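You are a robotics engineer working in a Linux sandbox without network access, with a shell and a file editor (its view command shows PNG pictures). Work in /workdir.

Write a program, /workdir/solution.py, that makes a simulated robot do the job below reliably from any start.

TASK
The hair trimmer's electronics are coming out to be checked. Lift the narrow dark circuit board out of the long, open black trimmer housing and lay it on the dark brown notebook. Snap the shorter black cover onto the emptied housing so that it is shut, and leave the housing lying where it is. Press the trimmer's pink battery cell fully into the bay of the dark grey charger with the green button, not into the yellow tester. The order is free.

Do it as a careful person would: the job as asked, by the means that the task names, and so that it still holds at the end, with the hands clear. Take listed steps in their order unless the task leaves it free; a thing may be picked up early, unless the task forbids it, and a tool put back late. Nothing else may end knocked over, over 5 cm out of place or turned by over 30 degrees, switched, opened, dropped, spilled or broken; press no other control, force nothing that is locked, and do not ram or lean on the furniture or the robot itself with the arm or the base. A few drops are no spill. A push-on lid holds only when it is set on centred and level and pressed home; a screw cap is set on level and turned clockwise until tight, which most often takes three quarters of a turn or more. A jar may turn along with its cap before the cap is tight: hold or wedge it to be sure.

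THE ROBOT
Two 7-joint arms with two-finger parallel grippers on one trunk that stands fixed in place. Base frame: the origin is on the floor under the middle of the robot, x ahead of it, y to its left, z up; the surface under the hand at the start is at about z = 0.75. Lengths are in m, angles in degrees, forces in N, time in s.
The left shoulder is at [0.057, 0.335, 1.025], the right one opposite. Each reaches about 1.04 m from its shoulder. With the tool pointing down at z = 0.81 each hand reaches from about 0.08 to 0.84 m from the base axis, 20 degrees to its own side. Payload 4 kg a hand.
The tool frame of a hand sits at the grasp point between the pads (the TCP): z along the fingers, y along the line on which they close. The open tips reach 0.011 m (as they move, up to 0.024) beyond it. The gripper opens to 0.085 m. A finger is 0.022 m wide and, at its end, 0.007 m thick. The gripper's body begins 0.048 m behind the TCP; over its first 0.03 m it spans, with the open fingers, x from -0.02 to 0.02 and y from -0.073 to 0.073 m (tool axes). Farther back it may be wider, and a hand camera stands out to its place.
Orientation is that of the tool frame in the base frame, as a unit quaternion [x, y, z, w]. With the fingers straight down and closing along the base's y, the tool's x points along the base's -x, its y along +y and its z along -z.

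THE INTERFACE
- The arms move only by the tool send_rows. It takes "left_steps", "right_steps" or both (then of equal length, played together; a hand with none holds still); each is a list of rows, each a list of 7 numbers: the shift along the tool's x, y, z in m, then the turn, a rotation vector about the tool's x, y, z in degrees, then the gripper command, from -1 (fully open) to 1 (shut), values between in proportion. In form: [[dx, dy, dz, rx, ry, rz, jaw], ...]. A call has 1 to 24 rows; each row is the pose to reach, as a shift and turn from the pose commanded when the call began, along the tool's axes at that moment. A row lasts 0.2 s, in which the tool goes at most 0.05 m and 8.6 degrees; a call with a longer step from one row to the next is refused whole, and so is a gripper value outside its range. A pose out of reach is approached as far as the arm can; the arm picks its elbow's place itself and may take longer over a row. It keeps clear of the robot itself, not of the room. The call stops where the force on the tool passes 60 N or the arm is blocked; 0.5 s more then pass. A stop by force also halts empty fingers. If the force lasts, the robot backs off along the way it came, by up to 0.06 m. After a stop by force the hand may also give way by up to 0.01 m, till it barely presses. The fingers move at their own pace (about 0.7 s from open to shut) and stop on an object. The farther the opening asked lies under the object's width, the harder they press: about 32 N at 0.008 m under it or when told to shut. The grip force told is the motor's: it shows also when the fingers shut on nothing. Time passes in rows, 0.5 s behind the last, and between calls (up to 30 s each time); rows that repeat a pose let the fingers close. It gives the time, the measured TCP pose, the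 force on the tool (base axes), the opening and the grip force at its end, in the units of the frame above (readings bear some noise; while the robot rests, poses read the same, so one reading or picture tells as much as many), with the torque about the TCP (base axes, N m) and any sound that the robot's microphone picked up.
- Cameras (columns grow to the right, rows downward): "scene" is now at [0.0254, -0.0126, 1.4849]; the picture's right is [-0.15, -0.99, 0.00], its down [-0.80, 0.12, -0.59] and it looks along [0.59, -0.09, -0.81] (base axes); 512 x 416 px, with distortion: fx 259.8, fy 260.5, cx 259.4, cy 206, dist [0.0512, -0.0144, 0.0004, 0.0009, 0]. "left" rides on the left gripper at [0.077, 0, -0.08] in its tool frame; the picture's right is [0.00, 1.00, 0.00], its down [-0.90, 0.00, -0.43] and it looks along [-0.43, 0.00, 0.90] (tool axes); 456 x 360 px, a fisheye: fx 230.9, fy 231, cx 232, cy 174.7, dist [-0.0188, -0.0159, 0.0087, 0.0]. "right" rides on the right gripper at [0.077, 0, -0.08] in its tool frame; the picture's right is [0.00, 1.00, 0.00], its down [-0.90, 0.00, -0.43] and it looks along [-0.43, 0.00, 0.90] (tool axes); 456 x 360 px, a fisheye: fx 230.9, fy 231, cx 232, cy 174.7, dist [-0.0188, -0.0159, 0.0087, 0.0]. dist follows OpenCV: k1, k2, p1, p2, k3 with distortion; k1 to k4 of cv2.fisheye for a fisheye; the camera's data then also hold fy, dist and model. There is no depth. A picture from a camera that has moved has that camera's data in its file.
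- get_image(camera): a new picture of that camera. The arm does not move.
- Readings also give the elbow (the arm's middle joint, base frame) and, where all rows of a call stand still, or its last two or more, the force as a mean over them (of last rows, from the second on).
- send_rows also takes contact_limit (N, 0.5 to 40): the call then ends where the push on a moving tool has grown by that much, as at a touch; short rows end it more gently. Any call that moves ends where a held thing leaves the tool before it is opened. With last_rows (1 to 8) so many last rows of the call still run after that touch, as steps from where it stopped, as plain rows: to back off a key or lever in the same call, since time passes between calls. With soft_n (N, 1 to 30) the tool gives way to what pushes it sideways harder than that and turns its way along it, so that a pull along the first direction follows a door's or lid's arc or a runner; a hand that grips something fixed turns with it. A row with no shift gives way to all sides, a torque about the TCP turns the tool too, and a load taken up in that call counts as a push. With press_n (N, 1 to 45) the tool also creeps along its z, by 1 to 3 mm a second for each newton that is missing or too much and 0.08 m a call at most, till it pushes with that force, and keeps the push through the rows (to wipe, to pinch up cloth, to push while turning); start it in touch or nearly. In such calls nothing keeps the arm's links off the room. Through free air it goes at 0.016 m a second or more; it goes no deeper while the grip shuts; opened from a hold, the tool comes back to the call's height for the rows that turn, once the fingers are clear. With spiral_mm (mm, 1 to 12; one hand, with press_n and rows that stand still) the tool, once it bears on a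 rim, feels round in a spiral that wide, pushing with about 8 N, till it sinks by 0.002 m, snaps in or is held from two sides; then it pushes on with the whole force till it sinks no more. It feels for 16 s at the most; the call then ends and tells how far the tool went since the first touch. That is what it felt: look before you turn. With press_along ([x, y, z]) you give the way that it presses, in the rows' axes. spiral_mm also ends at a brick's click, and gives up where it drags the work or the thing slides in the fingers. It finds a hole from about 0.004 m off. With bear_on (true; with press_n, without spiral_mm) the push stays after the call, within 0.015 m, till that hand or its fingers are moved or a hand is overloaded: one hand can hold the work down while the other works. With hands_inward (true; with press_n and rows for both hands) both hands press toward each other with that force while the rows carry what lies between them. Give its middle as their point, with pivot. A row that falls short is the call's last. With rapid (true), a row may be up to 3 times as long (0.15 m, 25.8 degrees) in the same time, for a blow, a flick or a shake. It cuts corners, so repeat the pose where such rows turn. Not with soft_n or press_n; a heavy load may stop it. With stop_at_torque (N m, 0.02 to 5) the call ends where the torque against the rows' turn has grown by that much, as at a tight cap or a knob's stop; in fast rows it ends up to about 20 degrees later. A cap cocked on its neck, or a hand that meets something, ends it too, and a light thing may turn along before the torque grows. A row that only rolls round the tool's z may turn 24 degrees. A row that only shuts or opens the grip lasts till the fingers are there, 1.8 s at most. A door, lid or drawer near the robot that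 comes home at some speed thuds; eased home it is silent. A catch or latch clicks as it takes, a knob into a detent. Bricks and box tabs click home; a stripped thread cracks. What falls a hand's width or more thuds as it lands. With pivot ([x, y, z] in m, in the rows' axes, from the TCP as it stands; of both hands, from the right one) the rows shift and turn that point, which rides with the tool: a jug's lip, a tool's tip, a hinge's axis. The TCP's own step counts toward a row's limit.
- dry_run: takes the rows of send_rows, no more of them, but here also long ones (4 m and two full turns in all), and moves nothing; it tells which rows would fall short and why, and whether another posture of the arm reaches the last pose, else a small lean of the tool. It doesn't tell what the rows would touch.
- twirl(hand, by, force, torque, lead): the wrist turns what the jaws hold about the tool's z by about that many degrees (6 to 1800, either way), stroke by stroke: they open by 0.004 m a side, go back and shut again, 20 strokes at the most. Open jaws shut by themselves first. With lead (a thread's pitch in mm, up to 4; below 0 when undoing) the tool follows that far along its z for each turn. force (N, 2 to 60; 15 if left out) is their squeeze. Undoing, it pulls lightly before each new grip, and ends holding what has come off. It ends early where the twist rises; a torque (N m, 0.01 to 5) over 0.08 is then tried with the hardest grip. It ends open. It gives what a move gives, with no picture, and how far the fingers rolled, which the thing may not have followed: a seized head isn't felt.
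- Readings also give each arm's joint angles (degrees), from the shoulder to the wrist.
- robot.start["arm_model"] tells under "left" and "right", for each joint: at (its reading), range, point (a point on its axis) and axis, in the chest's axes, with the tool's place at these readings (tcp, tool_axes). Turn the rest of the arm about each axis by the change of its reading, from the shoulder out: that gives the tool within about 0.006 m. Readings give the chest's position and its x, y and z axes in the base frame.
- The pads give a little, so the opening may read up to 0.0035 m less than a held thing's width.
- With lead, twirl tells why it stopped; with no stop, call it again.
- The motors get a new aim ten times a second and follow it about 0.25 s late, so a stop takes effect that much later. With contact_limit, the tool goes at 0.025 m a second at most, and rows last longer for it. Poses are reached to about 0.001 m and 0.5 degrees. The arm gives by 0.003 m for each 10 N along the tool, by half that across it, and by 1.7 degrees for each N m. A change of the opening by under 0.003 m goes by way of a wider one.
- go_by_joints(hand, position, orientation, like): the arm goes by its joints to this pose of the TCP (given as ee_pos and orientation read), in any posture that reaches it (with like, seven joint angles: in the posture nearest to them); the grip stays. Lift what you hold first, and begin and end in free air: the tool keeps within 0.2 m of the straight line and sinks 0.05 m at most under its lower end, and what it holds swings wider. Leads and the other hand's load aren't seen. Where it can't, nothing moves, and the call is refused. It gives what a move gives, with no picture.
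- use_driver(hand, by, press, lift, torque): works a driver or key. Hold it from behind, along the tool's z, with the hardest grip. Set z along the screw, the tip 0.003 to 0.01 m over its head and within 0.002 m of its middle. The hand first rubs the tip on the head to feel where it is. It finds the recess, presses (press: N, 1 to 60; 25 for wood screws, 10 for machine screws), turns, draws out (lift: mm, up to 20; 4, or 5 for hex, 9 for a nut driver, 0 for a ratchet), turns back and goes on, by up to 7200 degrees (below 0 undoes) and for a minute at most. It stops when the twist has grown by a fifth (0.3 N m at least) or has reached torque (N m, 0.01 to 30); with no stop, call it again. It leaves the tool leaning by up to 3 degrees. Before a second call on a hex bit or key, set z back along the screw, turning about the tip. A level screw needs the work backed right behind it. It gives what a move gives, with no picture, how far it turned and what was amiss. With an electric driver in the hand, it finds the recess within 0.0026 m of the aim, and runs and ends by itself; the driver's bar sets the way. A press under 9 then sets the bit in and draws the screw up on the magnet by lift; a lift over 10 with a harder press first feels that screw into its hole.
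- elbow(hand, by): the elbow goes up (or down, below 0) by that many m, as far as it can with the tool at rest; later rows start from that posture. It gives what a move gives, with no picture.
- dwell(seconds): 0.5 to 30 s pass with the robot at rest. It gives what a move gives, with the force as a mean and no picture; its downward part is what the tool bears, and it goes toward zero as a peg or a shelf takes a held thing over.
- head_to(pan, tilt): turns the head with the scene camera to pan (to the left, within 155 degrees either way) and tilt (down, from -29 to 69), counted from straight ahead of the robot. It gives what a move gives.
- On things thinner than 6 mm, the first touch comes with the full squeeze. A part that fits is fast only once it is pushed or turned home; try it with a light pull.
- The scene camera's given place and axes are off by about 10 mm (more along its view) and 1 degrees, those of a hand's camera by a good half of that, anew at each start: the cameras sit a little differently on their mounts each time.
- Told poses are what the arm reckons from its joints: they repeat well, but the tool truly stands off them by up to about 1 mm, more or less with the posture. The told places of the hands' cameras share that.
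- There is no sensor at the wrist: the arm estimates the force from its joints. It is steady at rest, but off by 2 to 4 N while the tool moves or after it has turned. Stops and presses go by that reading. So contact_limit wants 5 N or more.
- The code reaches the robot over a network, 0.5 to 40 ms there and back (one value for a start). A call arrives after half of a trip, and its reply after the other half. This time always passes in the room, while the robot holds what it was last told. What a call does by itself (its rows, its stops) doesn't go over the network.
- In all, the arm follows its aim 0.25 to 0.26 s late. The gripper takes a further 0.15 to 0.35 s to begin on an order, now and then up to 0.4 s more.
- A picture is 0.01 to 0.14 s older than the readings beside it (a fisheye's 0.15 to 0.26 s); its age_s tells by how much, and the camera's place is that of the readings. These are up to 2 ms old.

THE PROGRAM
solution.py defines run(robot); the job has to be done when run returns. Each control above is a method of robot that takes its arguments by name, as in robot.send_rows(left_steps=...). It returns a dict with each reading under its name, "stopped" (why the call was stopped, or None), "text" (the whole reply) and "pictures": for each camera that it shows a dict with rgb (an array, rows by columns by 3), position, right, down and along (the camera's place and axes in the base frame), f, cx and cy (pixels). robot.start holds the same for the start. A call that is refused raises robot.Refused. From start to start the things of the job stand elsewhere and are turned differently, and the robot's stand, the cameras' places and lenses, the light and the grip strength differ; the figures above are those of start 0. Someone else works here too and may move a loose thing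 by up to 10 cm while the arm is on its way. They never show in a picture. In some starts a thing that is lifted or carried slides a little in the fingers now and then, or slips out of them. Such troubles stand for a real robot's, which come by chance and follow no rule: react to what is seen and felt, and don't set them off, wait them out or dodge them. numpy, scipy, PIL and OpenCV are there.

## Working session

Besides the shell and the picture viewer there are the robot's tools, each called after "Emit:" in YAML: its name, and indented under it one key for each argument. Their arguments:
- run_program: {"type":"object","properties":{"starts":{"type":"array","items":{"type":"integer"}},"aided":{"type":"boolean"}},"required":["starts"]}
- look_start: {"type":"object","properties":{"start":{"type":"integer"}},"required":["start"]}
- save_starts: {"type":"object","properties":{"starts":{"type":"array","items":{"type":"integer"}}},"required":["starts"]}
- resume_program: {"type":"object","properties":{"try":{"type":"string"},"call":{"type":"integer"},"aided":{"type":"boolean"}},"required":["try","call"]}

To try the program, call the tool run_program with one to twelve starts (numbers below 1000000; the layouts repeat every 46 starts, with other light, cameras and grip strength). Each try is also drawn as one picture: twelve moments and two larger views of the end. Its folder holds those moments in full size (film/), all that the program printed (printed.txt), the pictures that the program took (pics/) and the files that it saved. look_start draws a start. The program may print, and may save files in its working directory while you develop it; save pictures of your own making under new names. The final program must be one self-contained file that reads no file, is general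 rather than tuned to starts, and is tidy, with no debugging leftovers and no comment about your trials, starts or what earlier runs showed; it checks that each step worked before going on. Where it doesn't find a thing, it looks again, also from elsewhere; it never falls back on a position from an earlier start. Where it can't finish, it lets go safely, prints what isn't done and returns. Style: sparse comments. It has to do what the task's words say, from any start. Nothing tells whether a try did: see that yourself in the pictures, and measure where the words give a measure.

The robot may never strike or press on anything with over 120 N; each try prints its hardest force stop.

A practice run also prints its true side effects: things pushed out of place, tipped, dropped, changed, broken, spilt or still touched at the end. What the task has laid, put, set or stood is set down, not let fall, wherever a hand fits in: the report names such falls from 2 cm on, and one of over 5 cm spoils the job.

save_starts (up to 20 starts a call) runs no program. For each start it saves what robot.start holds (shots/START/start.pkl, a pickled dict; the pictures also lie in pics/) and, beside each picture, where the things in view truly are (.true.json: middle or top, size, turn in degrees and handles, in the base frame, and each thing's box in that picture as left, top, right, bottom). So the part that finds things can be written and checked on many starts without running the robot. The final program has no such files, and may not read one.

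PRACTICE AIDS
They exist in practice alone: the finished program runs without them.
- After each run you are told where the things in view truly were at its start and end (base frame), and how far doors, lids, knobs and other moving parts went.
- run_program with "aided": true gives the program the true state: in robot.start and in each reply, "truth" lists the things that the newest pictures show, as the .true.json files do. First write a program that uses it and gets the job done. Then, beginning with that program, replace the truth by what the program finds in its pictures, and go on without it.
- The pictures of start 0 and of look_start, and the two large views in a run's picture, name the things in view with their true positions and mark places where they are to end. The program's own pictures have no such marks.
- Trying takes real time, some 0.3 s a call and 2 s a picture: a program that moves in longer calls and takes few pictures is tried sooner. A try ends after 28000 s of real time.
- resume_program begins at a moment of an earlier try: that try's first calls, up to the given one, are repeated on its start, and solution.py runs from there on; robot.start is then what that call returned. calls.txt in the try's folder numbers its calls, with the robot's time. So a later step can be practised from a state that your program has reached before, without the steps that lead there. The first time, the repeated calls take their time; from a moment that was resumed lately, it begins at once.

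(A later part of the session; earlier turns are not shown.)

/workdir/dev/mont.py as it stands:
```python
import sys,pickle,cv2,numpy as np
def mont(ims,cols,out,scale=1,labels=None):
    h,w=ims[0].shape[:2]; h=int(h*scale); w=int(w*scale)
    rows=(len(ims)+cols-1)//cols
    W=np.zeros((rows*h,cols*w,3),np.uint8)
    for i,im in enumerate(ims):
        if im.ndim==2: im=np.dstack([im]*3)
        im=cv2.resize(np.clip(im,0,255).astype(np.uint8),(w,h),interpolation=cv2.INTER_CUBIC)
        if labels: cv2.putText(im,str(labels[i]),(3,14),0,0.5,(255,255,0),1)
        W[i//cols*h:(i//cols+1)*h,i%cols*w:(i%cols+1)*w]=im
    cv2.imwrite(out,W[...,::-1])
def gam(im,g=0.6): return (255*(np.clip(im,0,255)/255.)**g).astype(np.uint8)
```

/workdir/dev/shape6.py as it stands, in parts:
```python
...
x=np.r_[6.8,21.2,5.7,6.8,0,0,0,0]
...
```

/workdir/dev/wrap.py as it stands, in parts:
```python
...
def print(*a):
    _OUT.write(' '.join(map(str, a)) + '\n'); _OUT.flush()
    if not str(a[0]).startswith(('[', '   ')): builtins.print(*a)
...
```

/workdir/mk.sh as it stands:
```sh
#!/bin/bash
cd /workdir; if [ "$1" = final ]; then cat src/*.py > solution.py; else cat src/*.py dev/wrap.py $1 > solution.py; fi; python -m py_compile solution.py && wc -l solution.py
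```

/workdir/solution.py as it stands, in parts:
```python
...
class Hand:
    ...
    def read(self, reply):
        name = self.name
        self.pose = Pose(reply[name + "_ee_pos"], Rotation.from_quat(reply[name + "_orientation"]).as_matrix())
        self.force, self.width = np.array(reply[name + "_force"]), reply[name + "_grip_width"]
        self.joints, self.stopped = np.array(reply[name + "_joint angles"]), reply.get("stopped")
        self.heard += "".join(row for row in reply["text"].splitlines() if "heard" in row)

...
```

Emit:
run_program:
  starts: [1019,1021,1024,1026,1027,1028]

```text
start 1019: the program ran to its end; ended at 787 s after 483 calls; force stops 0; side effects: none; picture: runs/059_start1019/film.png
truly, at the start (base frame, m): circuit board middle [0.37, -0.028, 0.76], turned 90.0 degrees; dark notebook middle [0.307, -0.333, 0.755], turned -94.0 degrees; trimmer housing middle [0.37, -0.049, 0.757], turned 90.0 degrees; battery cell middle [0.418, 0.055, 0.757], turned -162.0 degrees; cell charger bay top [0.599, 0.292, 0.776], turned 172.0 degrees; contact cleaner nozzle middle [0.584, -0.416, 0.964], slid to -0.0 (shut 0.0, open 0.003); flux tin lid middle [0.584, -0.148, 0.768], turned 90.0 degrees; computer mouse middle [0.585, -0.25, 0.772], turned 174.0 degrees; flux brush middle [0.518, -0.153, 0.754], turned -92.0 degrees; flux tin middle [0.584, -0.148, 0.761], turned 90.0 degrees; cordless soldering iron middle [0.654, -0.1, 0.784], turned 90.0 degrees; stubby screwdriver middle [0.518, -0.31, 0.766], turned 95.0 degrees; contact cleaner can middle [0.584, -0.408, 0.853], turned 90.0 degrees; brass wool pot middle [0.584, -0.068, 0.766], turned 90.0 degrees; soldering iron stand middle [0.654, -0.128, 0.77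], turned 90.0 degrees; clear tape roll middle [0.582, -0.348, 0.762], turned 90.0 degrees
truly, at the end (base frame, m): circuit board middle [0.306, -0.337, 0.77], turned 55.0 degrees; dark notebook middle [0.307, -0.333, 0.755], turned -94.0 degrees; trimmer housing middle [0.367, -0.049, 0.757], turned 91.0 degrees; battery cell middle [0.601, 0.288, 0.783], turned 171.0 degrees; cell charger bay top [0.601, 0.288, 0.777], turned 171.0 degrees; contact cleaner nozzle middle [0.584, -0.416, 0.964], slid to -0.0 (shut 0.0, open 0.003); notebook cover middle [0.307, -0.333, 0.761], turned to -0.0 degrees (shut 0.0, open 178.0); contact cleaner can middle [0.584, -0.408, 0.853], turned 90.0 degrees; cell charger plug middle [0.575, 0.427, 0.806], turned 0.0 degrees; stubby screwdriver middle [0.518, -0.31, 0.766], turned 95.0 degrees; clear tape roll middle [0.582, -0.348, 0.762], turned 90.0 degrees; cell charger middle [0.604, 0.306, 0.774], turned 171.0 degrees; computer mouse middle [0.585, -0.25, 0.772], turned 174.0 degrees; cell charger cord middle [0.616, 0.349, 0.759]; stiff cleaning brush middle [0.522, -0.582, 0.754], turned 93.0 degrees; flux brush middle [0.518, -0.168, 0.754], turned -89.0 degrees
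truly, parts that move: contact cleaner nozzle slides from 0 (shut) to 3 (open) mm: -0 at the start, -0 to -0 on the way, -0 at the end; notebook cover turns from 0 (shut) to 178 (open) degrees: -0 at the start, -0 to -0 on the way, -0 at the end; trimmer power button slides from 0 (shut) to 1 (open) mm: -0 at the start, -0 to -0 on the way, -0 at the end; charger button slides from 0 (shut) to 1 (open) mm: -0 at the start, -0 to -0 on the way, -0 at the end; motor spring clip slides from -1 (shut) to 1 (open) mm: -0.6 at the start, -0.6 to -0.6 on the way, -0.6 at the end; circuit board spring contact slides from -1 (shut) to 2 (open) mm: -0.6 at the start, -0.6 to -0.6 on the way, -0.6 at the end; soldering iron button slides from 0 (shut) to 1 (open) mm: -0 at the start, -0 to -0 on the way, -0 at the end; cell tester spring contact slides from -1 (shut) to 2 (open) mm: -0.6 at the start, -0.6 to -0.6 on the way, -0.6 at the end
Setback: the cell slipped out of the fingers.
Setback: the fingers missed the cell.
Setback: the fingers missed the cell.
Setback: the cell slipped out of the fingers.
Setback: the cover slipped out of the fingers.
All three steps are done.

start 1021: the program ran to its end; ended at 626 s after 413 calls; force stops 0; side effects: none; picture: runs/059_start1021/film.png
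truly, at the start (base frame, m): circuit board middle [0.47, 0.022, 0.76], turned 90.0 degrees; dark notebook middle [0.409, -0.304, 0.755], turned -136.0 degrees; trimmer housing middle [0.47, 0.001, 0.757], turned 90.0 degrees; battery cell middle [0.485, 0.113, 0.757], turned -115.0 degrees; cell charger bay top [0.682, 0.295, 0.774], turned -21.0 degrees; flux brush middle [0.618, -0.103, 0.754], turned -92.0 degrees; flux tin lid middle [0.684, -0.098, 0.768], turned 90.0 degrees; contact cleaner nozzle middle [0.684, -0.366, 0.964], slid to -0.0 (shut 0.0, open 0.003); flux tin middle [0.684, -0.098, 0.761], turned 90.0 degrees; computer mouse middle [0.685, -0.2, 0.772], turned 174.0 degrees; stubby screwdriver middle [0.618, -0.26, 0.766], turned 95.0 degrees; brass wool pot middle [0.684, -0.018, 0.766], turned 90.0 degrees; trimmer cover middle [0.42, 0.151, 0.758], turned 90.0 degrees; cordless soldering iron middle [0.754, -0.05, 0.784], turned 90.0 degrees; contact cleaner can middle [0.684, -0.358, 0.853], turned 90.0 degrees; notebook cover middle [0.409, -0.304, 0.761], turned to -0.0 degrees (shut 0.0, open 178.0)
truly, at the end (base frame, m): circuit board middle [0.408, -0.306, 0.77], turned 60.0 degrees; dark notebook middle [0.409, -0.304, 0.755], turned -136.0 degrees; trimmer housing middle [0.47, 0.001, 0.757], turned 90.0 degrees; battery cell middle [0.682, 0.296, 0.781], turned -21.0 degrees; cell charger bay top [0.682, 0.296, 0.774], turned -21.0 degrees; notebook cover middle [0.409, -0.304, 0.761], turned to -0.0 degrees (shut 0.0, open 178.0); contact cleaner nozzle middle [0.684, -0.366, 0.964], slid to -0.0 (shut 0.0, open 0.003); contact cleaner can middle [0.684, -0.358, 0.853], turned 90.0 degrees; cell charger cord middle [0.635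, 0.391, 0.758]; stubby screwdriver middle [0.618, -0.26, 0.766], turned 95.0 degrees; cell charger plug middle [0.675, 0.477, 0.806], turned 0.0 degrees; stiff cleaning brush middle [0.622, -0.532, 0.754], turned 93.0 degrees; cell charger middle [0.676, 0.28, 0.768], turned -21.0 degrees; clear tape roll middle [0.682, -0.298, 0.762], turned 90.0 degrees
truly, parts that move: contact cleaner nozzle slides from 0 (shut) to 3 (open) mm: -0 at the start, -0 to -0 on the way, -0 at the end; notebook cover turns from 0 (shut) to 178 (open) degrees: -0 at the start, -0 to -0 on the way, -0 at the end; trimmer power button slides from 0 (shut) to 1 (open) mm: -0 at the start, -0 to -0 on the way, -0 at the end; motor spring clip slides from -1 (shut) to 1 (open) mm: -0.6 at the start, -0.6 to -0.6 on the way, -0.6 at the end; circuit board spring contact slides from -1 (shut) to 2 (open) mm: -0.6 at the start, -0.6 to -0.6 on the way, -0.6 at the end; charger button slides from 0 (shut) to 1 (open) mm: -0 at the start, -0 to -0 on the way, -0 at the end; soldering iron button slides from 0 (shut) to 1 (open) mm: -0 at the start, -0 to -0 on the way, -0 at the end; cell tester spring contact slides from -1 (shut) to 2 (open) mm: -0.6 at the start, -0.6 to -0.6 on the way, -0.6 at the end
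Setback: the cell slipped out of the fingers.
Setback: the cover slipped out of the fingers.
All three steps are done.

start 1024: the program ran to its end; ended at 703 s after 435 calls; force stops 0; side effects: none; picture: runs/059_start1024/film.png
truly, at the start (base frame, m): circuit board middle [0.37, 0.022, 0.76], turned 90.0 degrees; dark notebook middle [0.326, -0.296, 0.755], turned 133.0 degrees; trimmer housing middle [0.37, 0.001, 0.757], turned 90.0 degrees; battery cell middle [0.241, 0.12, 0.757], turned 64.0 degrees; cell charger bay top [0.594, 0.351, 0.775], turned 133.0 degrees; contact cleaner nozzle middle [0.584, -0.366, 0.964], slid to -0.0 (shut 0.0, open 0.003); computer mouse middle [0.585, -0.2, 0.772], turned 174.0 degrees; flux tin lid middle [0.584, -0.098, 0.768], turned 90.0 degrees; contact cleaner can middle [0.584, -0.358, 0.853], turned 90.0 degrees; flux brush middle [0.518, -0.103, 0.754], turned -92.0 degrees; flux tin middle [0.584, -0.098, 0.761], turned 90.0 degrees; stubby screwdriver middle [0.518, -0.26, 0.766], turned 95.0 degrees; cordless soldering iron middle [0.654, -0.05, 0.784], turned 90.0 degrees; brass wool pot middle [0.584, -0.018, 0.766], turned 90.0 degrees; clear tape roll middle [0.582, -0.298, 0.762], turned 90.0 degrees; soldering iron stand middle [0.654, -0.078, 0.77], turned 90.0 degrees
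truly, at the end (base frame, m): circuit board middle [0.323, -0.3, 0.77], turned 63.0 degrees; dark notebook middle [0.326, -0.296, 0.755], turned 133.0 degrees; trimmer housing middle [0.373, -0.002, 0.757], turned 88.0 degrees; battery cell middle [0.592, 0.35, 0.782], turned 132.0 degrees; cell charger bay top [0.592, 0.35, 0.775], turned 132.0 degrees; contact cleaner nozzle middle [0.584, -0.366, 0.964], slid to -0.0 (shut 0.0, open 0.003); contact cleaner can middle [0.584, -0.358, 0.853], turned 90.0 degrees; notebook cover middle [0.326, -0.296, 0.761], turned to -0.0 degrees (shut 0.0, open 178.0); cell charger plug middle [0.575, 0.477, 0.806], turned 0.0 degrees; stubby screwdriver middle [0.518, -0.26, 0.766], turned 95.0 degrees; cell charger cord middle [0.582, 0.39, 0.756]; stiff cleaning brush middle [0.522, -0.532, 0.754], turned 93.0 degrees; clear tape roll middle [0.582, -0.298, 0.762], turned 90.0 degrees; cell charger middle [0.605, 0.361, 0.769], turned 132.0 degrees; thermal pad blister pack middle [0.62, -0.435, 0.756], turned 78.0 degrees; computer mouse middle [0.585, -0.2, 0.772], turned 174.0 degrees
truly, parts that move: contact cleaner nozzle slides from 0 (shut) to 3 (open) mm: -0 at the start, -0 to -0 on the way, -0 at the end; notebook cover turns from 0 (shut) to 178 (open) degrees: -0 at the start, -0 to -0 on the way, -0 at the end; trimmer power button slides from 0 (shut) to 1 (open) mm: -0 at the start, -0 to -0 on the way, -0 at the end; motor spring clip slides from -1 (shut) to 1 (open) mm: -0.6 at the start, -0.6 to -0.6 on the way, -0.6 at the end; circuit board spring contact slides from -1 (shut) to 2 (open) mm: -0.6 at the start, -0.6 to -0.6 on the way, -0.6 at the end; soldering iron button slides from 0 (shut) to 1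 (open) mm: -0 at the start, -0 to -0 on the way, -0 at the end; charger button slides from 0 (shut) to 1 (open) mm: -0 at the start, -0 to -0 on the way, -0 at the end; cell tester spring contact slides from -1 (shut) to 2 (open) mm: -0.6 at the start, -0.6 to -0.6 on the way, -0.6 at the end
Setback: the cell slipped out of the fingers.
Setback: the cover slipped out of the fingers.
Setback: the cover slipped out of the fingers.
All three steps are done.

start 1026: the program ran to its end; ended at 591 s after 382 calls; force stops 0; side effects: none; picture: runs/059_start1026/film.png
truly, at the start (base frame, m): circuit board middle [0.37, 0.022, 0.76], turned 90.0 degrees; dark notebook middle [0.41, -0.404, 0.755], turned 106.0 degrees; trimmer housing middle [0.37, 0.001, 0.757], turned 90.0 degrees; battery cell middle [0.317, 0.273, 0.757], turned -136.0 degrees; cell charger bay top [0.592, 0.356, 0.779], turned 117.0 degrees; flux tin lid middle [0.584, -0.098, 0.768], turned 90.0 degrees; flux tin middle [0.584, -0.098, 0.761], turned 90.0 degrees; flux brush middle [0.518, -0.103, 0.754], turned -92.0 degrees; cordless soldering iron middle [0.654, -0.05, 0.784], turned 90.0 degrees; computer mouse middle [0.585, -0.2, 0.772], turned 174.0 degrees; brass wool pot middle [0.584, -0.018, 0.766], turned 90.0 degrees; contact cleaner nozzle middle [0.584, -0.366, 0.964], slid to -0.0 (shut 0.0, open 0.003); soldering iron stand middle [0.654, -0.078, 0.77], turned 90.0 degrees; stubby screwdriver middle [0.518, -0.26, 0.766], turned 95.0 degrees; contact cleaner can middle [0.584, -0.358, 0.853], turned 90.0 degrees; charger button middle [0.631, 0.343, 0.78], slid to -0.0 (shut 0.0, open 0.001)
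truly, at the end (base frame, m): circuit board middle [0.408, -0.407, 0.77], turned 44.0 degrees; dark notebook middle [0.41, -0.404, 0.755], turned 106.0 degrees; trimmer housing middle [0.376, 0.002, 0.757], turned 92.0 degrees; battery cell middle [0.594, 0.357, 0.785], turned 117.0 degrees; cell charger bay top [0.595, 0.357, 0.779], turned 117.0 degrees; contact cleaner nozzle middle [0.584, -0.366, 0.964], slid to -0.0 (shut 0.0, open 0.003); notebook cover middle [0.41, -0.404, 0.761], turned to -0.0 degrees (shut 0.0, open 178.0); contact cleaner can middle [0.584, -0.358, 0.853], turned 90.0 degrees; cell charger plug middle [0.575, 0.477, 0.806], turned 0.0 degrees; stubby screwdriver middle [0.518, -0.26, 0.766], turned 95.0 degrees; cell charger cord middle [0.58, 0.388, 0.758]; stiff cleaning brush middle [0.522, -0.532, 0.754], turned 93.0 degrees; clear tape roll middle [0.582, -0.298, 0.762], turned 90.0 degrees; cell charger middle [0.61, 0.364, 0.772], turned 117.0 degrees; thermal pad blister pack middle [0.62, -0.435, 0.756], turned 78.0 degrees; computer mouse middle [0.585, -0.2, 0.772], turned 174.0 degrees
truly, parts that move: contact cleaner nozzle slides from 0 (shut) to 3 (open) mm: -0 at the start, -0 to -0 on the way, -0 at the end; charger button slides from 0 (shut) to 1 (open) mm: -0 at the start, -0 to -0 on the way, -0 at the end; notebook cover turns from 0 (shut) to 178 (open) degrees: -0 at the start, -0 to -0 on the way, -0 at the end; trimmer power button slides from 0 (shut) to 1 (open) mm: -0 at the start, -0 to -0 on the way, -0 at the end; circuit board spring contact slides from -1 (shut) to 2 (open) mm: -0.6 at the start, -0.6 to -0.6 on the way, -0.6 at the end; motor spring clip slides from -1 (shut) to 1 (open) mm: -0.6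 at the start, -0.6 to -0.6 on the way, -0.6 at the end; soldering iron button slides from 0 (shut) to 1 (open) mm: -0 at the start, -0 to -0 on the way, -0 at the end; cell tester spring contact slides from -1 (shut) to 2 (open) mm: -0.6 at the start, -0.6 to -0.6 on the way, -0.6 at the end
Setback: the cell slipped out of the fingers.
Setback: the cover slipped out of the fingers.
All three steps are done.

start 1027: the program ran to its end; ended at 601 s after 384 calls; force stops 0; side effects: none; picture: runs/059_start1027/film.png
truly, at the start (base frame, m): circuit board middle [0.37, 0.022, 0.76], turned 90.0 degrees; dark notebook middle [0.356, -0.155, 0.755], turned 93.0 degrees; trimmer housing middle [0.37, 0.001, 0.757], turned 90.0 degrees; battery cell middle [0.314, -0.031, 0.757], turned -39.0 degrees; cell charger bay top [0.573, 0.225, 0.774], turned -148.0 degrees; cell charger middle [0.563, 0.239, 0.768], turned -148.0 degrees; contact cleaner nozzle middle [0.584, -0.366, 0.964], slid to -0.0 (shut 0.0, open 0.003); flux brush middle [0.518, -0.103, 0.754], turned -92.0 degrees; notebook cover middle [0.356, -0.155, 0.761], turned to -0.0 degrees (shut 0.0, open 178.0); flux tin lid middle [0.584, -0.098, 0.768], turned 90.0 degrees; cell charger cord middle [0.598, 0.371, 0.757]; flux tin middle [0.584, -0.098, 0.761], turned 90.0 degrees; circuit board spring contact middle [0.367, 0.003, 0.759], slid to -0.0006 (shut -0.001, open 0.002); trimmer cover middle [0.32, 0.151, 0.758], turned 90.0 degrees; computer mouse middle [0.585, -0.2, 0.772], turned 174.0 degrees; brass wool pot middle [0.584, -0.018, 0.766], turned 90.0 degrees
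truly, at the end (base frame, m): circuit board middle [0.357, -0.158, 0.77], turned 86.0 degrees; dark notebook middle [0.356, -0.154, 0.755], turned 93.0 degrees; trimmer housing middle [0.38, 0.002, 0.757], turned 90.0 degrees; battery cell middle [0.573, 0.225, 0.78], turned -147.0 degrees; cell charger bay top [0.574, 0.225, 0.774], turned -147.0 degrees; contact cleaner nozzle middle [0.584, -0.366, 0.964], slid to -0.0 (shut 0.0, open 0.003); contact cleaner can middle [0.584, -0.358, 0.853], turned 90.0 degrees; cell charger plug middle [0.575, 0.477, 0.806], turned 0.0 degrees; stubby screwdriver middle [0.518, -0.26, 0.766], turned 95.0 degrees; notebook cover middle [0.356, -0.154, 0.761], turned to -0.0 degrees (shut 0.0, open 178.0); stiff cleaning brush middle [0.522, -0.532, 0.754], turned 93.0 degrees; clear tape roll middle [0.582, -0.298, 0.762], turned 90.0 degrees; cell charger cord middle [0.598, 0.372, 0.757]; cell charger middle [0.565, 0.239, 0.768], turned -147.0 degrees; thermal pad blister pack middle [0.62, -0.435, 0.756], turned 78.0 degrees; computer mouse middle [0.585, -0.2, 0.772], turned 174.0 degrees
truly, parts that move: contact cleaner nozzle slides from 0 (shut) to 3 (open) mm: -0 at the start, -0 to -0 on the way, -0 at the end; notebook cover turns from 0 (shut) to 178 (open) degrees: -0 at the start, -0 to -0 on the way, -0 at the end; circuit board spring contact slides from -1 (shut) to 2 (open) mm: -0.6 at the start, -0.6 to -0.6 on the way, -0.6 at the end; trimmer power button slides from 0 (shut) to 1 (open) mm: -0 at the start, -0 to 0.3 on the way, -0 at the end; motor spring clip slides from -1 (shut) to 1 (open) mm: -0.6 at the start, -0.6 to -0.6 on the way, -0.6 at the end; soldering iron button slides from 0 (shut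) to 1 (open) mm: -0 at the start, -0 to -0 on the way, -0 at the end; cell charger spring contact slides from -1 (shut) to 2 (open) mm: -0.6 at the start, -0.6 to 0.2 on the way, -0.1 at the end; cell tester spring contact slides from -1 (shut) to 2 (open) mm: -0.6 at the start, -0.6 to -0.6 on the way, -0.6 at the end
Setback: the cell slipped out of the fingers.
Setback: the cover slipped out of the fingers.
All three steps are done.

start 1028: the program ran to its end; ended at 613 s after 383 calls; force stops 0; side effects: none; picture: runs/059_start1028/film.png
truly, at the start (base frame, m): circuit board middle [0.37, 0.022, 0.76], turned 90.0 degrees; dark notebook middle [0.342, -0.371, 0.755], turned -171.0 degrees; trimmer housing middle [0.37, 0.001, 0.757], turned 90.0 degrees; battery cell middle [0.411, 0.109, 0.757], turned -177.0 degrees; cell charger bay top [0.59, 0.32, 0.774], turned -114.0 degrees; contact cleaner nozzle middle [0.584, -0.366, 0.964], slid to -0.0 (shut 0.0, open 0.003); flux tin lid middle [0.584, -0.098, 0.768], turned 90.0 degrees; computer mouse middle [0.585, -0.2, 0.772], turned 174.0 degrees; flux brush middle [0.518, -0.103, 0.754], turned -92.0 degrees; flux tin middle [0.584, -0.098, 0.761], turned 90.0 degrees; cordless soldering iron middle [0.654, -0.05, 0.784], turned 90.0 degrees; brass wool pot middle [0.584, -0.018, 0.766], turned 90.0 degrees; contact cleaner can middle [0.584, -0.358, 0.853], turned 90.0 degrees; stubby screwdriver middle [0.518, -0.26, 0.766], turned 95.0 degrees; soldering iron stand middle [0.654, -0.078, 0.77], turned 90.0 degrees; clear tape roll middle [0.582, -0.298, 0.762], turned 90.0 degrees
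truly, at the end (base frame, m): circuit board middle [0.341, -0.375, 0.77], turned 48.0 degrees; dark notebook middle [0.342, -0.371, 0.755], turned -171.0 degrees; trimmer housing middle [0.371, 0.001, 0.757], turned 91.0 degrees; battery cell middle [0.591, 0.321, 0.781], turned -114.0 degrees; cell charger bay top [0.591, 0.321, 0.774], turned -114.0 degrees; contact cleaner nozzle middle [0.584, -0.366, 0.964], slid to -0.0 (shut 0.0, open 0.003); notebook cover middle [0.342, -0.371, 0.761], turned to -0.0 degrees (shut 0.0, open 178.0); contact cleaner can middle [0.584, -0.358, 0.853], turned 90.0 degrees; cell charger plug middle [0.575, 0.477, 0.806], turned 0.0 degrees; stubby screwdriver middle [0.518, -0.26, 0.766], turned 95.0 degrees; cell charger middle [0.575, 0.328, 0.768], turned -114.0 degrees; stiff cleaning brush middle [0.522, -0.532, 0.754], turned 93.0 degrees; clear tape roll middle [0.582, -0.298, 0.762], turned 90.0 degrees; cell charger cord middle [0.61, 0.437, 0.757]; thermal pad blister pack middle [0.62, -0.435, 0.756], turned 78.0 degrees; computer mouse middle [0.585, -0.2, 0.772], turned 174.0 degrees
truly, parts that move: contact cleaner nozzle slides from 0 (shut) to 3 (open) mm: -0 at the start, -0 to -0 on the way, -0 at the end; cell charger spring contact slides from -1 (shut) to 2 (open) mm: -0.6 at the start, -0.6 to 0.5 on the way, -0.1 at the end; notebook cover turns from 0 (shut) to 178 (open) degrees: -0 at the start, -0 to -0 on the way, -0 at the end; charger button slides from 0 (shut) to 1 (open) mm: -0 at the start, -0 to -0 on the way, -0 at the end; trimmer power button slides from 0 (shut) to 1 (open) mm: -0 at the start, -0 to -0 on the way, -0 at the end; motor spring clip slides from -1 (shut) to 1 (open) mm: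 -0.6 at the start, -0.6 to -0.6 on the way, -0.6 at the end; circuit board spring contact slides from -1 (shut) to 2 (open) mm: -0.6 at the start, -0.6 to -0.6 on the way, -0.6 at the end; soldering iron button slides from 0 (shut) to 1 (open) mm: -0 at the start, -0 to -0 on the way, -0 at the end
Setback: the cell slipped out of the fingers.
Setback: the cover slipped out of the fingers.
All three steps are done.
```

```bash
cd /workdir; awk '/DROP cell/{f=1} f' runs/059_start1019/log.txt | grep -v "park\|unwind\|charger" | cut -c1-220 | head -44; for s in 1021 1024 1026 1027 1028; do echo == $s;  awk '/DROP cover/{f=1} f' runs/059_start$s/log.txt | grep -E "settle cover|misfit|press short|Setback|pick" | cut -c1-200; done
```

```text
[80] DROP cell 13 mm before the goal
[82 v15]    left stopped=the held thing left the tool [] at (596.5 290.8 830.6) y172.0 t2.8 j [24.0, 45.0, 33.0, 88.0, -28.0, 53.0, 25.0]
[82 v15] send FAILED the cell slipped out of the fingers
Setback: the cell slipped out of the fingers.
[100 v19] confirm cell False from (597.0 291.2 757.0) y171.9 t0.0 ->  [0.0, 0.0, 0.0]
[111 v22] confirm cell True from (518.7 -80.6 758.3) y-10.1 t0.2 -> (520.4 -79.9 759.9) y169.6 t0.1 [1.0, 1.0, 0.95]
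[122 v24]    settle cell (520.5 -79.6 759.2) y169.6 t0.5 m[1.0, 1.0] sh0.39
[127 v25]    settle cell (520.7 -79.6 759.3) y169.6 t0.5 m[1.0, 1.0, 1.0] sh0.49
[132 v25] pick FAILED the fingers missed the cell
Setback: the fingers missed the cell.
[149 v29] confirm cell True from (520.7 -79.6 759.3) y169.6 t0.5 -> (519.3 -87.7 759.8) y170.4 t0.1 [1.0, 1.0, 1.0]
[160 v31]    settle cell (519.5 -87.8 758.9) y170.6 t0.4 m[1.0, 1.0] sh0.32
[165 v32]    settle cell (519.6 -87.7 759.1) y170.5 t0.4 m[1.0, 1.0, 0.98] sh0.51
[168 v32]    left stopped=stopped in row 3 (left hand): the held thing left the tool; the commanded pose is now the measured one [] at (521.0 -89.5 787.1) y170.6 t0.7 j [53.0, 58.0, 23.0, 65.0, -22.0, 61.0, -20.0]
[170 v32] pick FAILED the fingers missed the cell
Setback: the fingers missed the cell.
[187 v36] confirm cell True from (519.6 -87.7 759.1) y170.5 t0.4 -> (518.9 -91.8 759.9) y170.8 t0.1 [1.0, 1.0, 1.0]
[198 v38]    settle cell (519.3 -91.6 759.1) y170.7 t0.4 m[1.0, 1.0] sh0.50
[203 v39]    settle cell (519.3 -91.5 759.2) y170.7 t0.3 m[1.0, 1.0, 1.0] sh0.56
[207 v39] pick cell w0.0123 j [52.0, 57.0, 21.0, 64.0, -20.0, 62.0, -21.0]
[211 v40]    grip cell (-0.0 -0.4 22.4) r[-0.3, -0.8, 0.1] m1.00 w0.0123
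[214 v41]    grip cell (-0.1 -0.2 22.3) r[-0.3, -0.9, 0.1] m0.96 w0.0123
[231 v41]    left stopped=stopped in row 4 (left hand): the held thing left the tool; the commanded pose is now the measured one [] at (599.0 289.9 814.1) y172.0 t3.8 j [17.0, 44.0, 20.0, 89.0, -18.0, 46.0, 17.0]
[231 v41] send FAILED the cell slipped out of the fingers
[231 v41] press FAILED the cell slipped out of the fingers
Setback: the cell slipped out of the fingers.
[249 v45] confirm cell True from (600.3 290.6 757.0) y172.1 t0.0 -> (599.8 287.5 784.1) y170.7 t0.0 [0.95, 0.95, 0.95]
[260 v47]    settle cell (599.7 287.2 785.9) y171.0 t0.1 m[1.0, 1.0] sh0.23
   misfit cell 1.5 1.7 (-0.3 0.0 0.2) r[10.6, -0.0, 0.3]
[282 v47] press short -3.8 heard ''  818.5:1 817.6:3 815.9:1 814.0:1 812.3:0 811.4:2 809.9:4 808.5:4 808.4:6 809.5:8 809.5:10 809.2:14 809.3:16 809.4:16 809.5:20 822.3:1 821.0:0 820.3:0 818.3:-0 817.0:-1 815.0:0 813.9:0 
[292 v49]    settle cell (600.0 287.7 787.5) y171.0 t10.4 m[1.0, 0.9] sh0.38
   misfit cell 0.7 1.7 (-0.1 -0.7 1.7) r[-0.0, -0.1, 0.2]
[298 v50] confirm housing True from (368.9 -48.7 751.6) y90.0 t0.0 -> (366.9 -55.5 746.1) y89.6 t0.0 [1.0, 1.0, 0.89]
[324 v56] calibrate right (9.0 0.8 -3.6) r[-1.1, -0.5, -0.4] housing (368.6 -48.2 750.3) y90.4 t0.1 m[0.88, 0.82, 0.82, 1.0, 0.82, 0.92] sh0.66 sw-0.14
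[332 v58] confirm notebook True from (306.4 -334.5 750.7) y-93.9 t0.0 -> (306.1 -333.4 750.4) y-93.6 t0.0 [1.0, 0.42, 0.23]
[336 v59] confirm board True from (368.5 -23.7 752.3) y90.4 t0.1 -> (368.3 -23.9 751.9) y90.4 t0.2 [0.86, 0.86, 0.28]
[348 v61]    settle board (368.2 -23.8 751.9) y90.5 t0.4 m[0.98, 0.98] sh0.29
[353 v62]    settle board (368.3 -23.8 752.3) y90.5 t0.3 m[0.98, 0.98, 0.79] sh0.32
[357 v62] pick board w0.048 j [24.0, 41.0, -31.0, 106.0, 31.0, 41.0, 107.0]
[361 v63]    grip board (-1.5 -0.3 32.9) r[3.1, 3.9, 89.9] m0.93 w0.048
[361 v63]    settle notebook (306.2 -332.8 751.3) y-93.7 t0.0 m[1.0, 1.0] sh0.57
[362 v63]    right stopped=stopped in row 4 (right hand): the force on the tool changed by as much as was asked; the commanded pose now lies on the row's line, as far along as the tool got [] at (305.9 -332.8 795.7) y-34
[364 v63] lay_down goal (302.8 -330.5 795.0) y-34.6 t4.5
[368 v64] confirm notebook True from (306.2 -332.8 751.3) y-93.7 t0.0 -> (307.0 -333.5 751.1) y-93.7 t0.0 [1.0, 1.0, 0.43]
== 1021
Setback: the cover slipped out of the fingers.
[359 v58]    settle cover (444.4 64.2 759.9) y72.1 t23.6 m[0.92, 0.93] sh0.21
[364 v59]    settle cover (444.1 64.2 759.7) y72.1 t23.6 m[0.92, 0.9, 0.95] sh0.55
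[368 v59] pick cover w0.0319 j [54.0, 33.0, 17.0, 126.0, -3.0, -0.0, 69.0]
[383 v60] press short 2.3 heard ''  795.9:1 794.9:4 794.8:6 794.7:7 794.6:11 794.6:13 794.4:16 794.3:18 794.2:20 794.2:24
[398 v61] press short 1.3 heard 'heard: snap'  795.0:1 794.6:2 794.7:5 794.4:6 793.7:9 793.1:10 793.0:14 793.0:15 792.9:19
[412 v63]    settle cover (469.5 22.9 766.0) y90.6 t0.4 m[0.76, 0.85] sh0.40
   misfit cover 0.6 1.6 (0.5 -0.6 1.3) r[-0.1, -0.3, -0.0]
== 1024
Setback: the cover slipped out of the fingers.
[363 v60]    settle cover (349.9 56.9 759.9) y79.5 t27.5 m[0.86, 0.84] sh0.29
[368 v61]    settle cover (349.9 56.8 759.9) y79.3 t27.5 m[0.86, 0.84, 0.91] sh0.25
[372 v61] pick cover w0.0308 j [92.0, 38.0, 44.0, 138.0, 35.0, -8.0, 6.0]
Setback: the cover slipped out of the fingers.
[393 v64]    settle cover (370.0 51.0 762.9) y86.7 t19.0 m[0.89, 0.99] sh0.22
[398 v65]    settle cover (370.0 51.0 762.8) y86.7 t18.9 m[0.89, 0.99, 0.91] sh0.17
[402 v65] pick cover w0.0323 j [49.0, 29.0, 6.0, 131.0, 20.0, 2.0, 29.0]
[420 v67] press short -0.4 heard 'heard: snap'  796.1:-1 794.1:-0 793.6:0 793.4:4 792.8:6 792.7:9 792.6:12 792.5:13 791.7:16 791.7:19
[434 v69]    settle cover (373.4 19.0 765.1) y88.0 t0.2 m[0.75, 0.89] sh0.34
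   misfit cover 0.3 0.3 (0.3 -0.2 0.1) r[-0.2, 0.2, 0.0]
== 1026
Setback: the cover slipped out of the fingers.
[340 v57]    settle cover (361.9 60.7 761.0) y103.8 t18.0 m[0.76, 1.0] sh0.25
[345 v58]    settle cover (361.9 60.6 761.2) y103.9 t18.1 m[0.76, 1.0, 0.86] sh0.28
[349 v58] pick cover w0.0323 j [64.0, 30.0, 18.0, 130.0, 14.0, 7.0, 13.0]
[367 v60] press short 0.2 heard 'heard: snap'  794.8:-2 793.1:-1 792.8:1 792.4:3 792.2:8 792.1:10 792.1:12 791.2:14 791.2:16 791.1:20
[381 v62]    settle cover (374.5 24.5 764.5) y91.5 t0.2 m[0.75, 0.85] sh0.34
   misfit cover 0.4 0.5 (-0.3 -0.4 0.3) r[-0.2, 0.2, -0.0]
== 1027
Setback: the cover slipped out of the fingers.
[328 v55]    settle cover (370.0 57.1 762.0) y90.9 t18.6 m[0.79, 0.97] sh0.17
[333 v56]    settle cover (369.8 57.1 761.5) y90.7 t18.4 m[0.79, 0.97, 0.93] sh0.34
[337 v56] pick cover w0.0325 j [56.0, 29.0, 13.0, 131.0, -6.0, 3.0, 49.0]
[369 v62] press short -0.4 heard 'heard: snap'  794.3:-1 793.2:-0 792.5:1 792.0:3 791.9:6 791.8:9 791.6:11 790.8:12 790.8:16 790.8:17
[383 v64]    settle cover (379.8 23.8 764.6) y90.9 t0.2 m[0.76, 0.85] sh0.34
   misfit cover 1.0 0.2 (0.7 -0.9 -0.1) r[0.0, -0.2, 0.2]
== 1028
Setback: the cover slipped out of the fingers.
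[344 v59]    settle cover (345.4 57.5 757.6) y76.5 t23.7 m[0.87, 0.88] sh0.10
[349 v60]    settle cover (345.5 57.5 757.5) y76.6 t23.7 m[0.86, 0.88, 0.96] sh0.07
[353 v60] pick cover w0.0324 j [79.0, 33.0, 30.0, 137.0, -0.0, -4.0, 48.0]
[368 v61] press short 1.0 heard 'heard: snap'  791.7:0 790.3:3 790.1:6 790.0:8 789.4:11 789.2:12 789.1:14 788.8:18 788.7:20
[382 v63]    settle cover (369.8 22.8 763.6) y91.5 t0.2 m[0.78, 0.85] sh0.12
   misfit cover 0.2 1.0 (-0.2 -0.2 0.9) r[-0.2, 0.1, -0.0]
```

```bash
cd /workdir; ls runs/049_start39 runs/049_start39/pics | head -60; cat runs/049_start39/printed.txt | cut -c1-250 | head -40; python - <<'E'
import json,glob
for f in glob.glob('/workdir/shots/39/pics/*scene*.true.json')+glob.glob('/workdir/shots/39/*scene*.true.json'):
    d=json.load(open(f))
    for t in (d if isinstance(d,list) else d.get('things',d)):
        if 'charger' in str(t)[:60] or 'battery' in str(t)[:60]: print(str(t)[:330])
E
```

```text
runs/049_start39:
pics

runs/049_start39/pics:
000_left.json
000_left.png
000_right.json
000_right.png
000_scene.json
000_scene.png
{'name': 'battery cell', 'centre': [0.463, 0.42, 0.757], 'size': [0.044, 0.014, 0.014], 'yaw': 78.0, 'tilt': 0, 'foot_top_z': [0.75, 0.764], 'box': [180, 192, 193, 200]}
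{'name': 'cell charger bay', 'top': [0.701, 0.457, 0.794], 'size': [0.046, 0.016], 'yaw': 49.0}
{'name': 'cell charger plug', 'centre': [0.575, 0.527, 0.806], 'size': [0.036, 0.04, 0.043], 'yaw': 0.0, 'tilt': 90, 'foot_top_z': [0.786, 0.826], 'box': [167, 149, 179, 164]}
{'name': 'cell charger cord', 'centre': [0.586, 0.457, 0.785], 'corners': [[0.56, 0.446, 0.795], [0.6, 0.419, 0.804], [0.65, 0.431, 0.787], [0.574, 0.517, 0.762]], 'top_z': 0.813, 'box': [175, 151, 207, 169]}cat: runs/049_start39/printed.txt: No such file or directory
```

```bash
cd /workdir/dev; python - <<'E'
from mont import *
import cv2,glob
a=cv2.imread('/workdir/shots/39/pics/000_left.png')[...,::-1] if glob.glob('/workdir/shots/39/pics/000_left.png') else None
b=cv2.imread('/workdir/shots/39/pics/000_scene.png')[...,::-1]
b=cv2.resize(b[110:220,140:270],None,fx=6,fy=6,interpolation=cv2.INTER_CUBIC)
a=cv2.resize(a,None,fx=660/360,fy=660/360,interpolation=cv2.INTER_CUBIC)
cv2.imwrite('a.png',np.hstack([gam(a,0.7),gam(b,0.7)])[...,::-1])
E
ls ../runs | grep -E "start(39|85|131)$"
```

```text
029_start39
031_start39
032_start39
049_start39
```

View /workdir/dev/a.png

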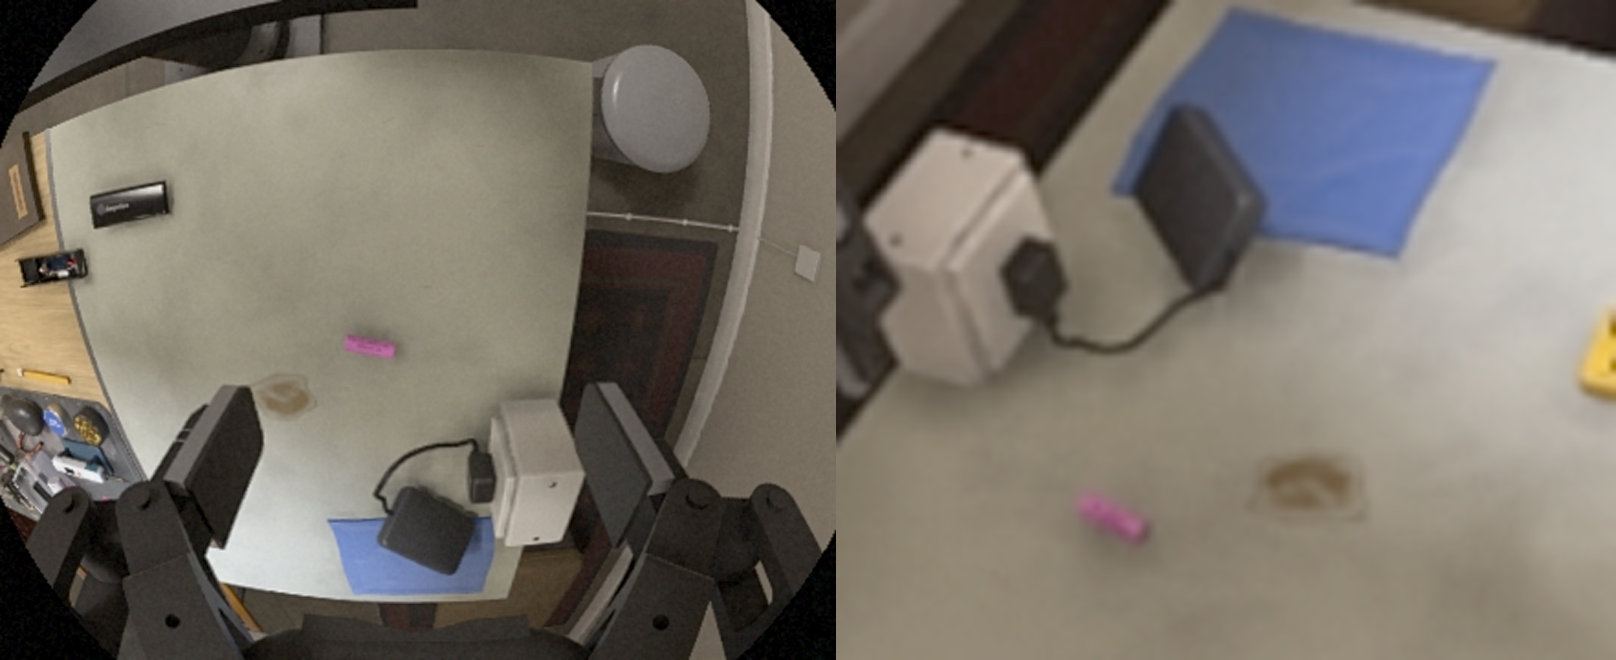

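```bash
cd /workdir; ./mk.sh final; cp -r src keep/src_060; awk 'length>120' solution.py; python -m pyflakes solution.py 2>&1 | head; python - <<'E'
import ast,re,collections
s=open('/workdir/solution.py').read(); t=ast.parse(s)
names=[n.name for n in ast.walk(t) if isinstance(n,(ast.FunctionDef,ast.ClassDef))]
names+=[x.id for n in t.body if isinstance(n,ast.Assign) for tg in n.targets for x in ast.walk(tg) if isinstance(x,ast.Name)]
names+=[n.attr for n in ast.walk(t) if isinstance(n,ast.Attribute) and isinstance(n.ctx,ast.Store)]
print([n for n in set(names) if len(re.findall(r'\b'+n+r'\b',s))<2])
print(re.findall(r'open\(|truth|pickle|imwrite',s))
E
grep -n "#" solution.py | grep -v -- "-----"; sed -n '/--- the cell/,/def find_charger/p' solution.py
```

```text
1207 solution.py
python3.13: No module named pyflakes
['__matmul__', '__call__']
['open(', 'open(', 'open(']
188:        # A wall's upper edge stands against the ground when seen from behind, its lower edge from the front.
226:        # The sleeve ends at the outline, or at the metal where the end face is in sight.
234:    # Seen at a slant, a far rim is hidden by its bevel.
293:        # Edges on the ground blur into the shadow.
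297:            # A gleaming rim makes a double step, whose darker half lies inside the true outline.
325:        # Unknowns: the pose, the camera's mount, a swelling of all outlines, and a small shift of each view.
571:            # In free air the readings tell where the arm really aims.
996:            # The cell goes in most easily a little toward the spring.
1035:            # Face down it rests on its bay, which raises that side.
1168:            # A higher hold keeps the fingers off the housing underneath.
    # ------------------------------------------------------------ the cell

    def find_cell(self, hand):
        self.find(hand, self.cell)
        self.examine(hand, self.cell, self.cell.pose.yaw)

    def plus_end(self):
        """1 or -1: the end of the cell that shows a nub and a ring, where the other is plain."""
        unevenness = {}
        for view in self.cell.views:
            end = np.sign(self.cell.pose.inverse()(view.camera.p)[0])
            face = view.patch(self.cell.pose @ local(end * 21.4, pitch=90), np.linspace(-1.5, 2.5, 9),
                              np.linspace(-3, 3, 13))[0]
            unevenness[end] = details(face[..., 1] / view.brightness, 1.2, 3).std()
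        return max(unevenness, key=unevenness.get)

    def cell_misfit(self):
        return min(misfit(self.cell, self.charger.pose @ BAY @ local(yaw=yaw)) for yaw in (0, 180))

    def clutter(self, hold, opening):
        """How much of the room under the open fingers is taken up: by the bay's ends, or by something dark."""
        goal, out = self.cell.pose @ hold, opening / 2 / MM + np.arange(16)
        ground, xs, ys = Pose([*goal.p[:2], TABLE], about(Z, goal.yaw)), np.arange(-12, 13), np.r_[out, -out]
        if self.cell.pose.p[2] > TABLE + 0.02:
            points = ground(np.array(list(itertools.product(xs, ys, [0]))) * MM)
            x, y, _ = np.abs((self.dock.pose @ BAY).inverse()(points)).T / MM
            return np.mean((abs(x - 21) < 10) & (y < 10))
        greys = [view.patch(ground, xs, ys)[0].mean(axis=2) / view.brightness for view in self.cell.views]
        return np.mean(np.max(greys, axis=0) < 0.45)

    def lay_cell_in_the_open(self, hand):
        spot = np.array([*(self.dock.pose.p - 0.14 * X)[:2], TABLE]) + self.cell.rest.p
        hand.source = hand.source.shifted(spot - self.cell.pose.p)
        hand.put_back()

    def free_cell(self, hand):
        """Takes a hemmed-in cell wherever there is room for the fingers."""
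        cell = self.cell
        options = [(holds(-3.8, 0.044, (-90, 90), aside), (40, 47), 0.053) for aside in (0, 6, -6)]
        options += [([local(x) @ hold for hold in holds(-3.8, 0.014, (0, 180))], (11, 17), 0.021)
                    for x in (12, -12, 22, -22)]
        options.sort(key=lambda option: self.clutter(option[0][0], option[2]))
        turns, widths, opening = options[next(self.choices)]
        self.pick(hand, cell, self.easiest(hand, turns, cell.pose), widths, opening)
        self.lay_cell_in_the_open(hand)

    def take_cell(self, hand, place):
        cell = self.cell
        if cell.astray and self.clutter(FINGERS_DOWN, 0.023) > 0.06:
            self.free_cell(hand)
            self.find_cell(hand)
        if self.plus_end() < 0:
            cell.pose = cell.pose @ local(yaw=180)
        hold = self.easiest(hand, holds(-3.8, 0.014, (0, 180)), cell.pose, place)
        self.pick(hand, cell, hold, (11, 17), 0.023)

    def insert_cell(self, hand):
        charger = self.charger
        self.take_cell(hand, charger.pose @ BAY)
        for _ in range(3):
            # The cell goes in most easily a little toward the spring.
            goal = self.bring(hand, charger, BAY @ local(x=-0.6), [0.024, 0.016], 0.0015)
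            if not hand.grip_seen:
                self.lay_cell_in_the_open(hand)
                raise Trouble("the cell has turned in the fingers")
            short = hand.press(goal, 17, start=12, early=99)
            if short < 4.5 and charger.fit([hand.view()], charger.pose).match > 0.4:
                break
            hand.withdraw(20)
        else:
            raise Trouble("the cell does not go into the bay")
        self.cell.astray = True
        hand.release(0.022)
        charger.settle([hand.view()])

    def cell_goes_home(self, hand):
        """Pushes on the cell, and checks by touch and by sight that it lies deep in the bay."""
        cell, charger = self.cell, self.charger
        short = self.push_home(hand, charger.pose @ BAY @ local(z=7), 18)
        self.examine(hand, charger, hand.pose.yaw)
        cell.pose, cell.views = charger.pose @ BAY, []
        cell.settle(charger.views)
        across, height = self.cell_misfit()
        return short < 1.5 and across < 3 and height < 2.8

    def charge_face_up(self, hand):
        self.find_cell(hand)
        if self.cell_misfit()[0] < 4:
            if self.cell_goes_home(hand):
                return
            self.find_cell(hand)
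        self.insert_cell(hand)
        if not self.cell_goes_home(hand):
            raise Trouble("the cell is not down in the bay")

    def find_charger(self, hand):
```

```bash
cd /workdir; sed -i 's/lay_cell_in_the_open/lay_cell_aside/' src/f_job.py; ./mk.sh final; rm -rf keep/src_060; cp -r src keep/src_060; grep -c "open(" solution.py
```

```text
1207 solution.py
0
```

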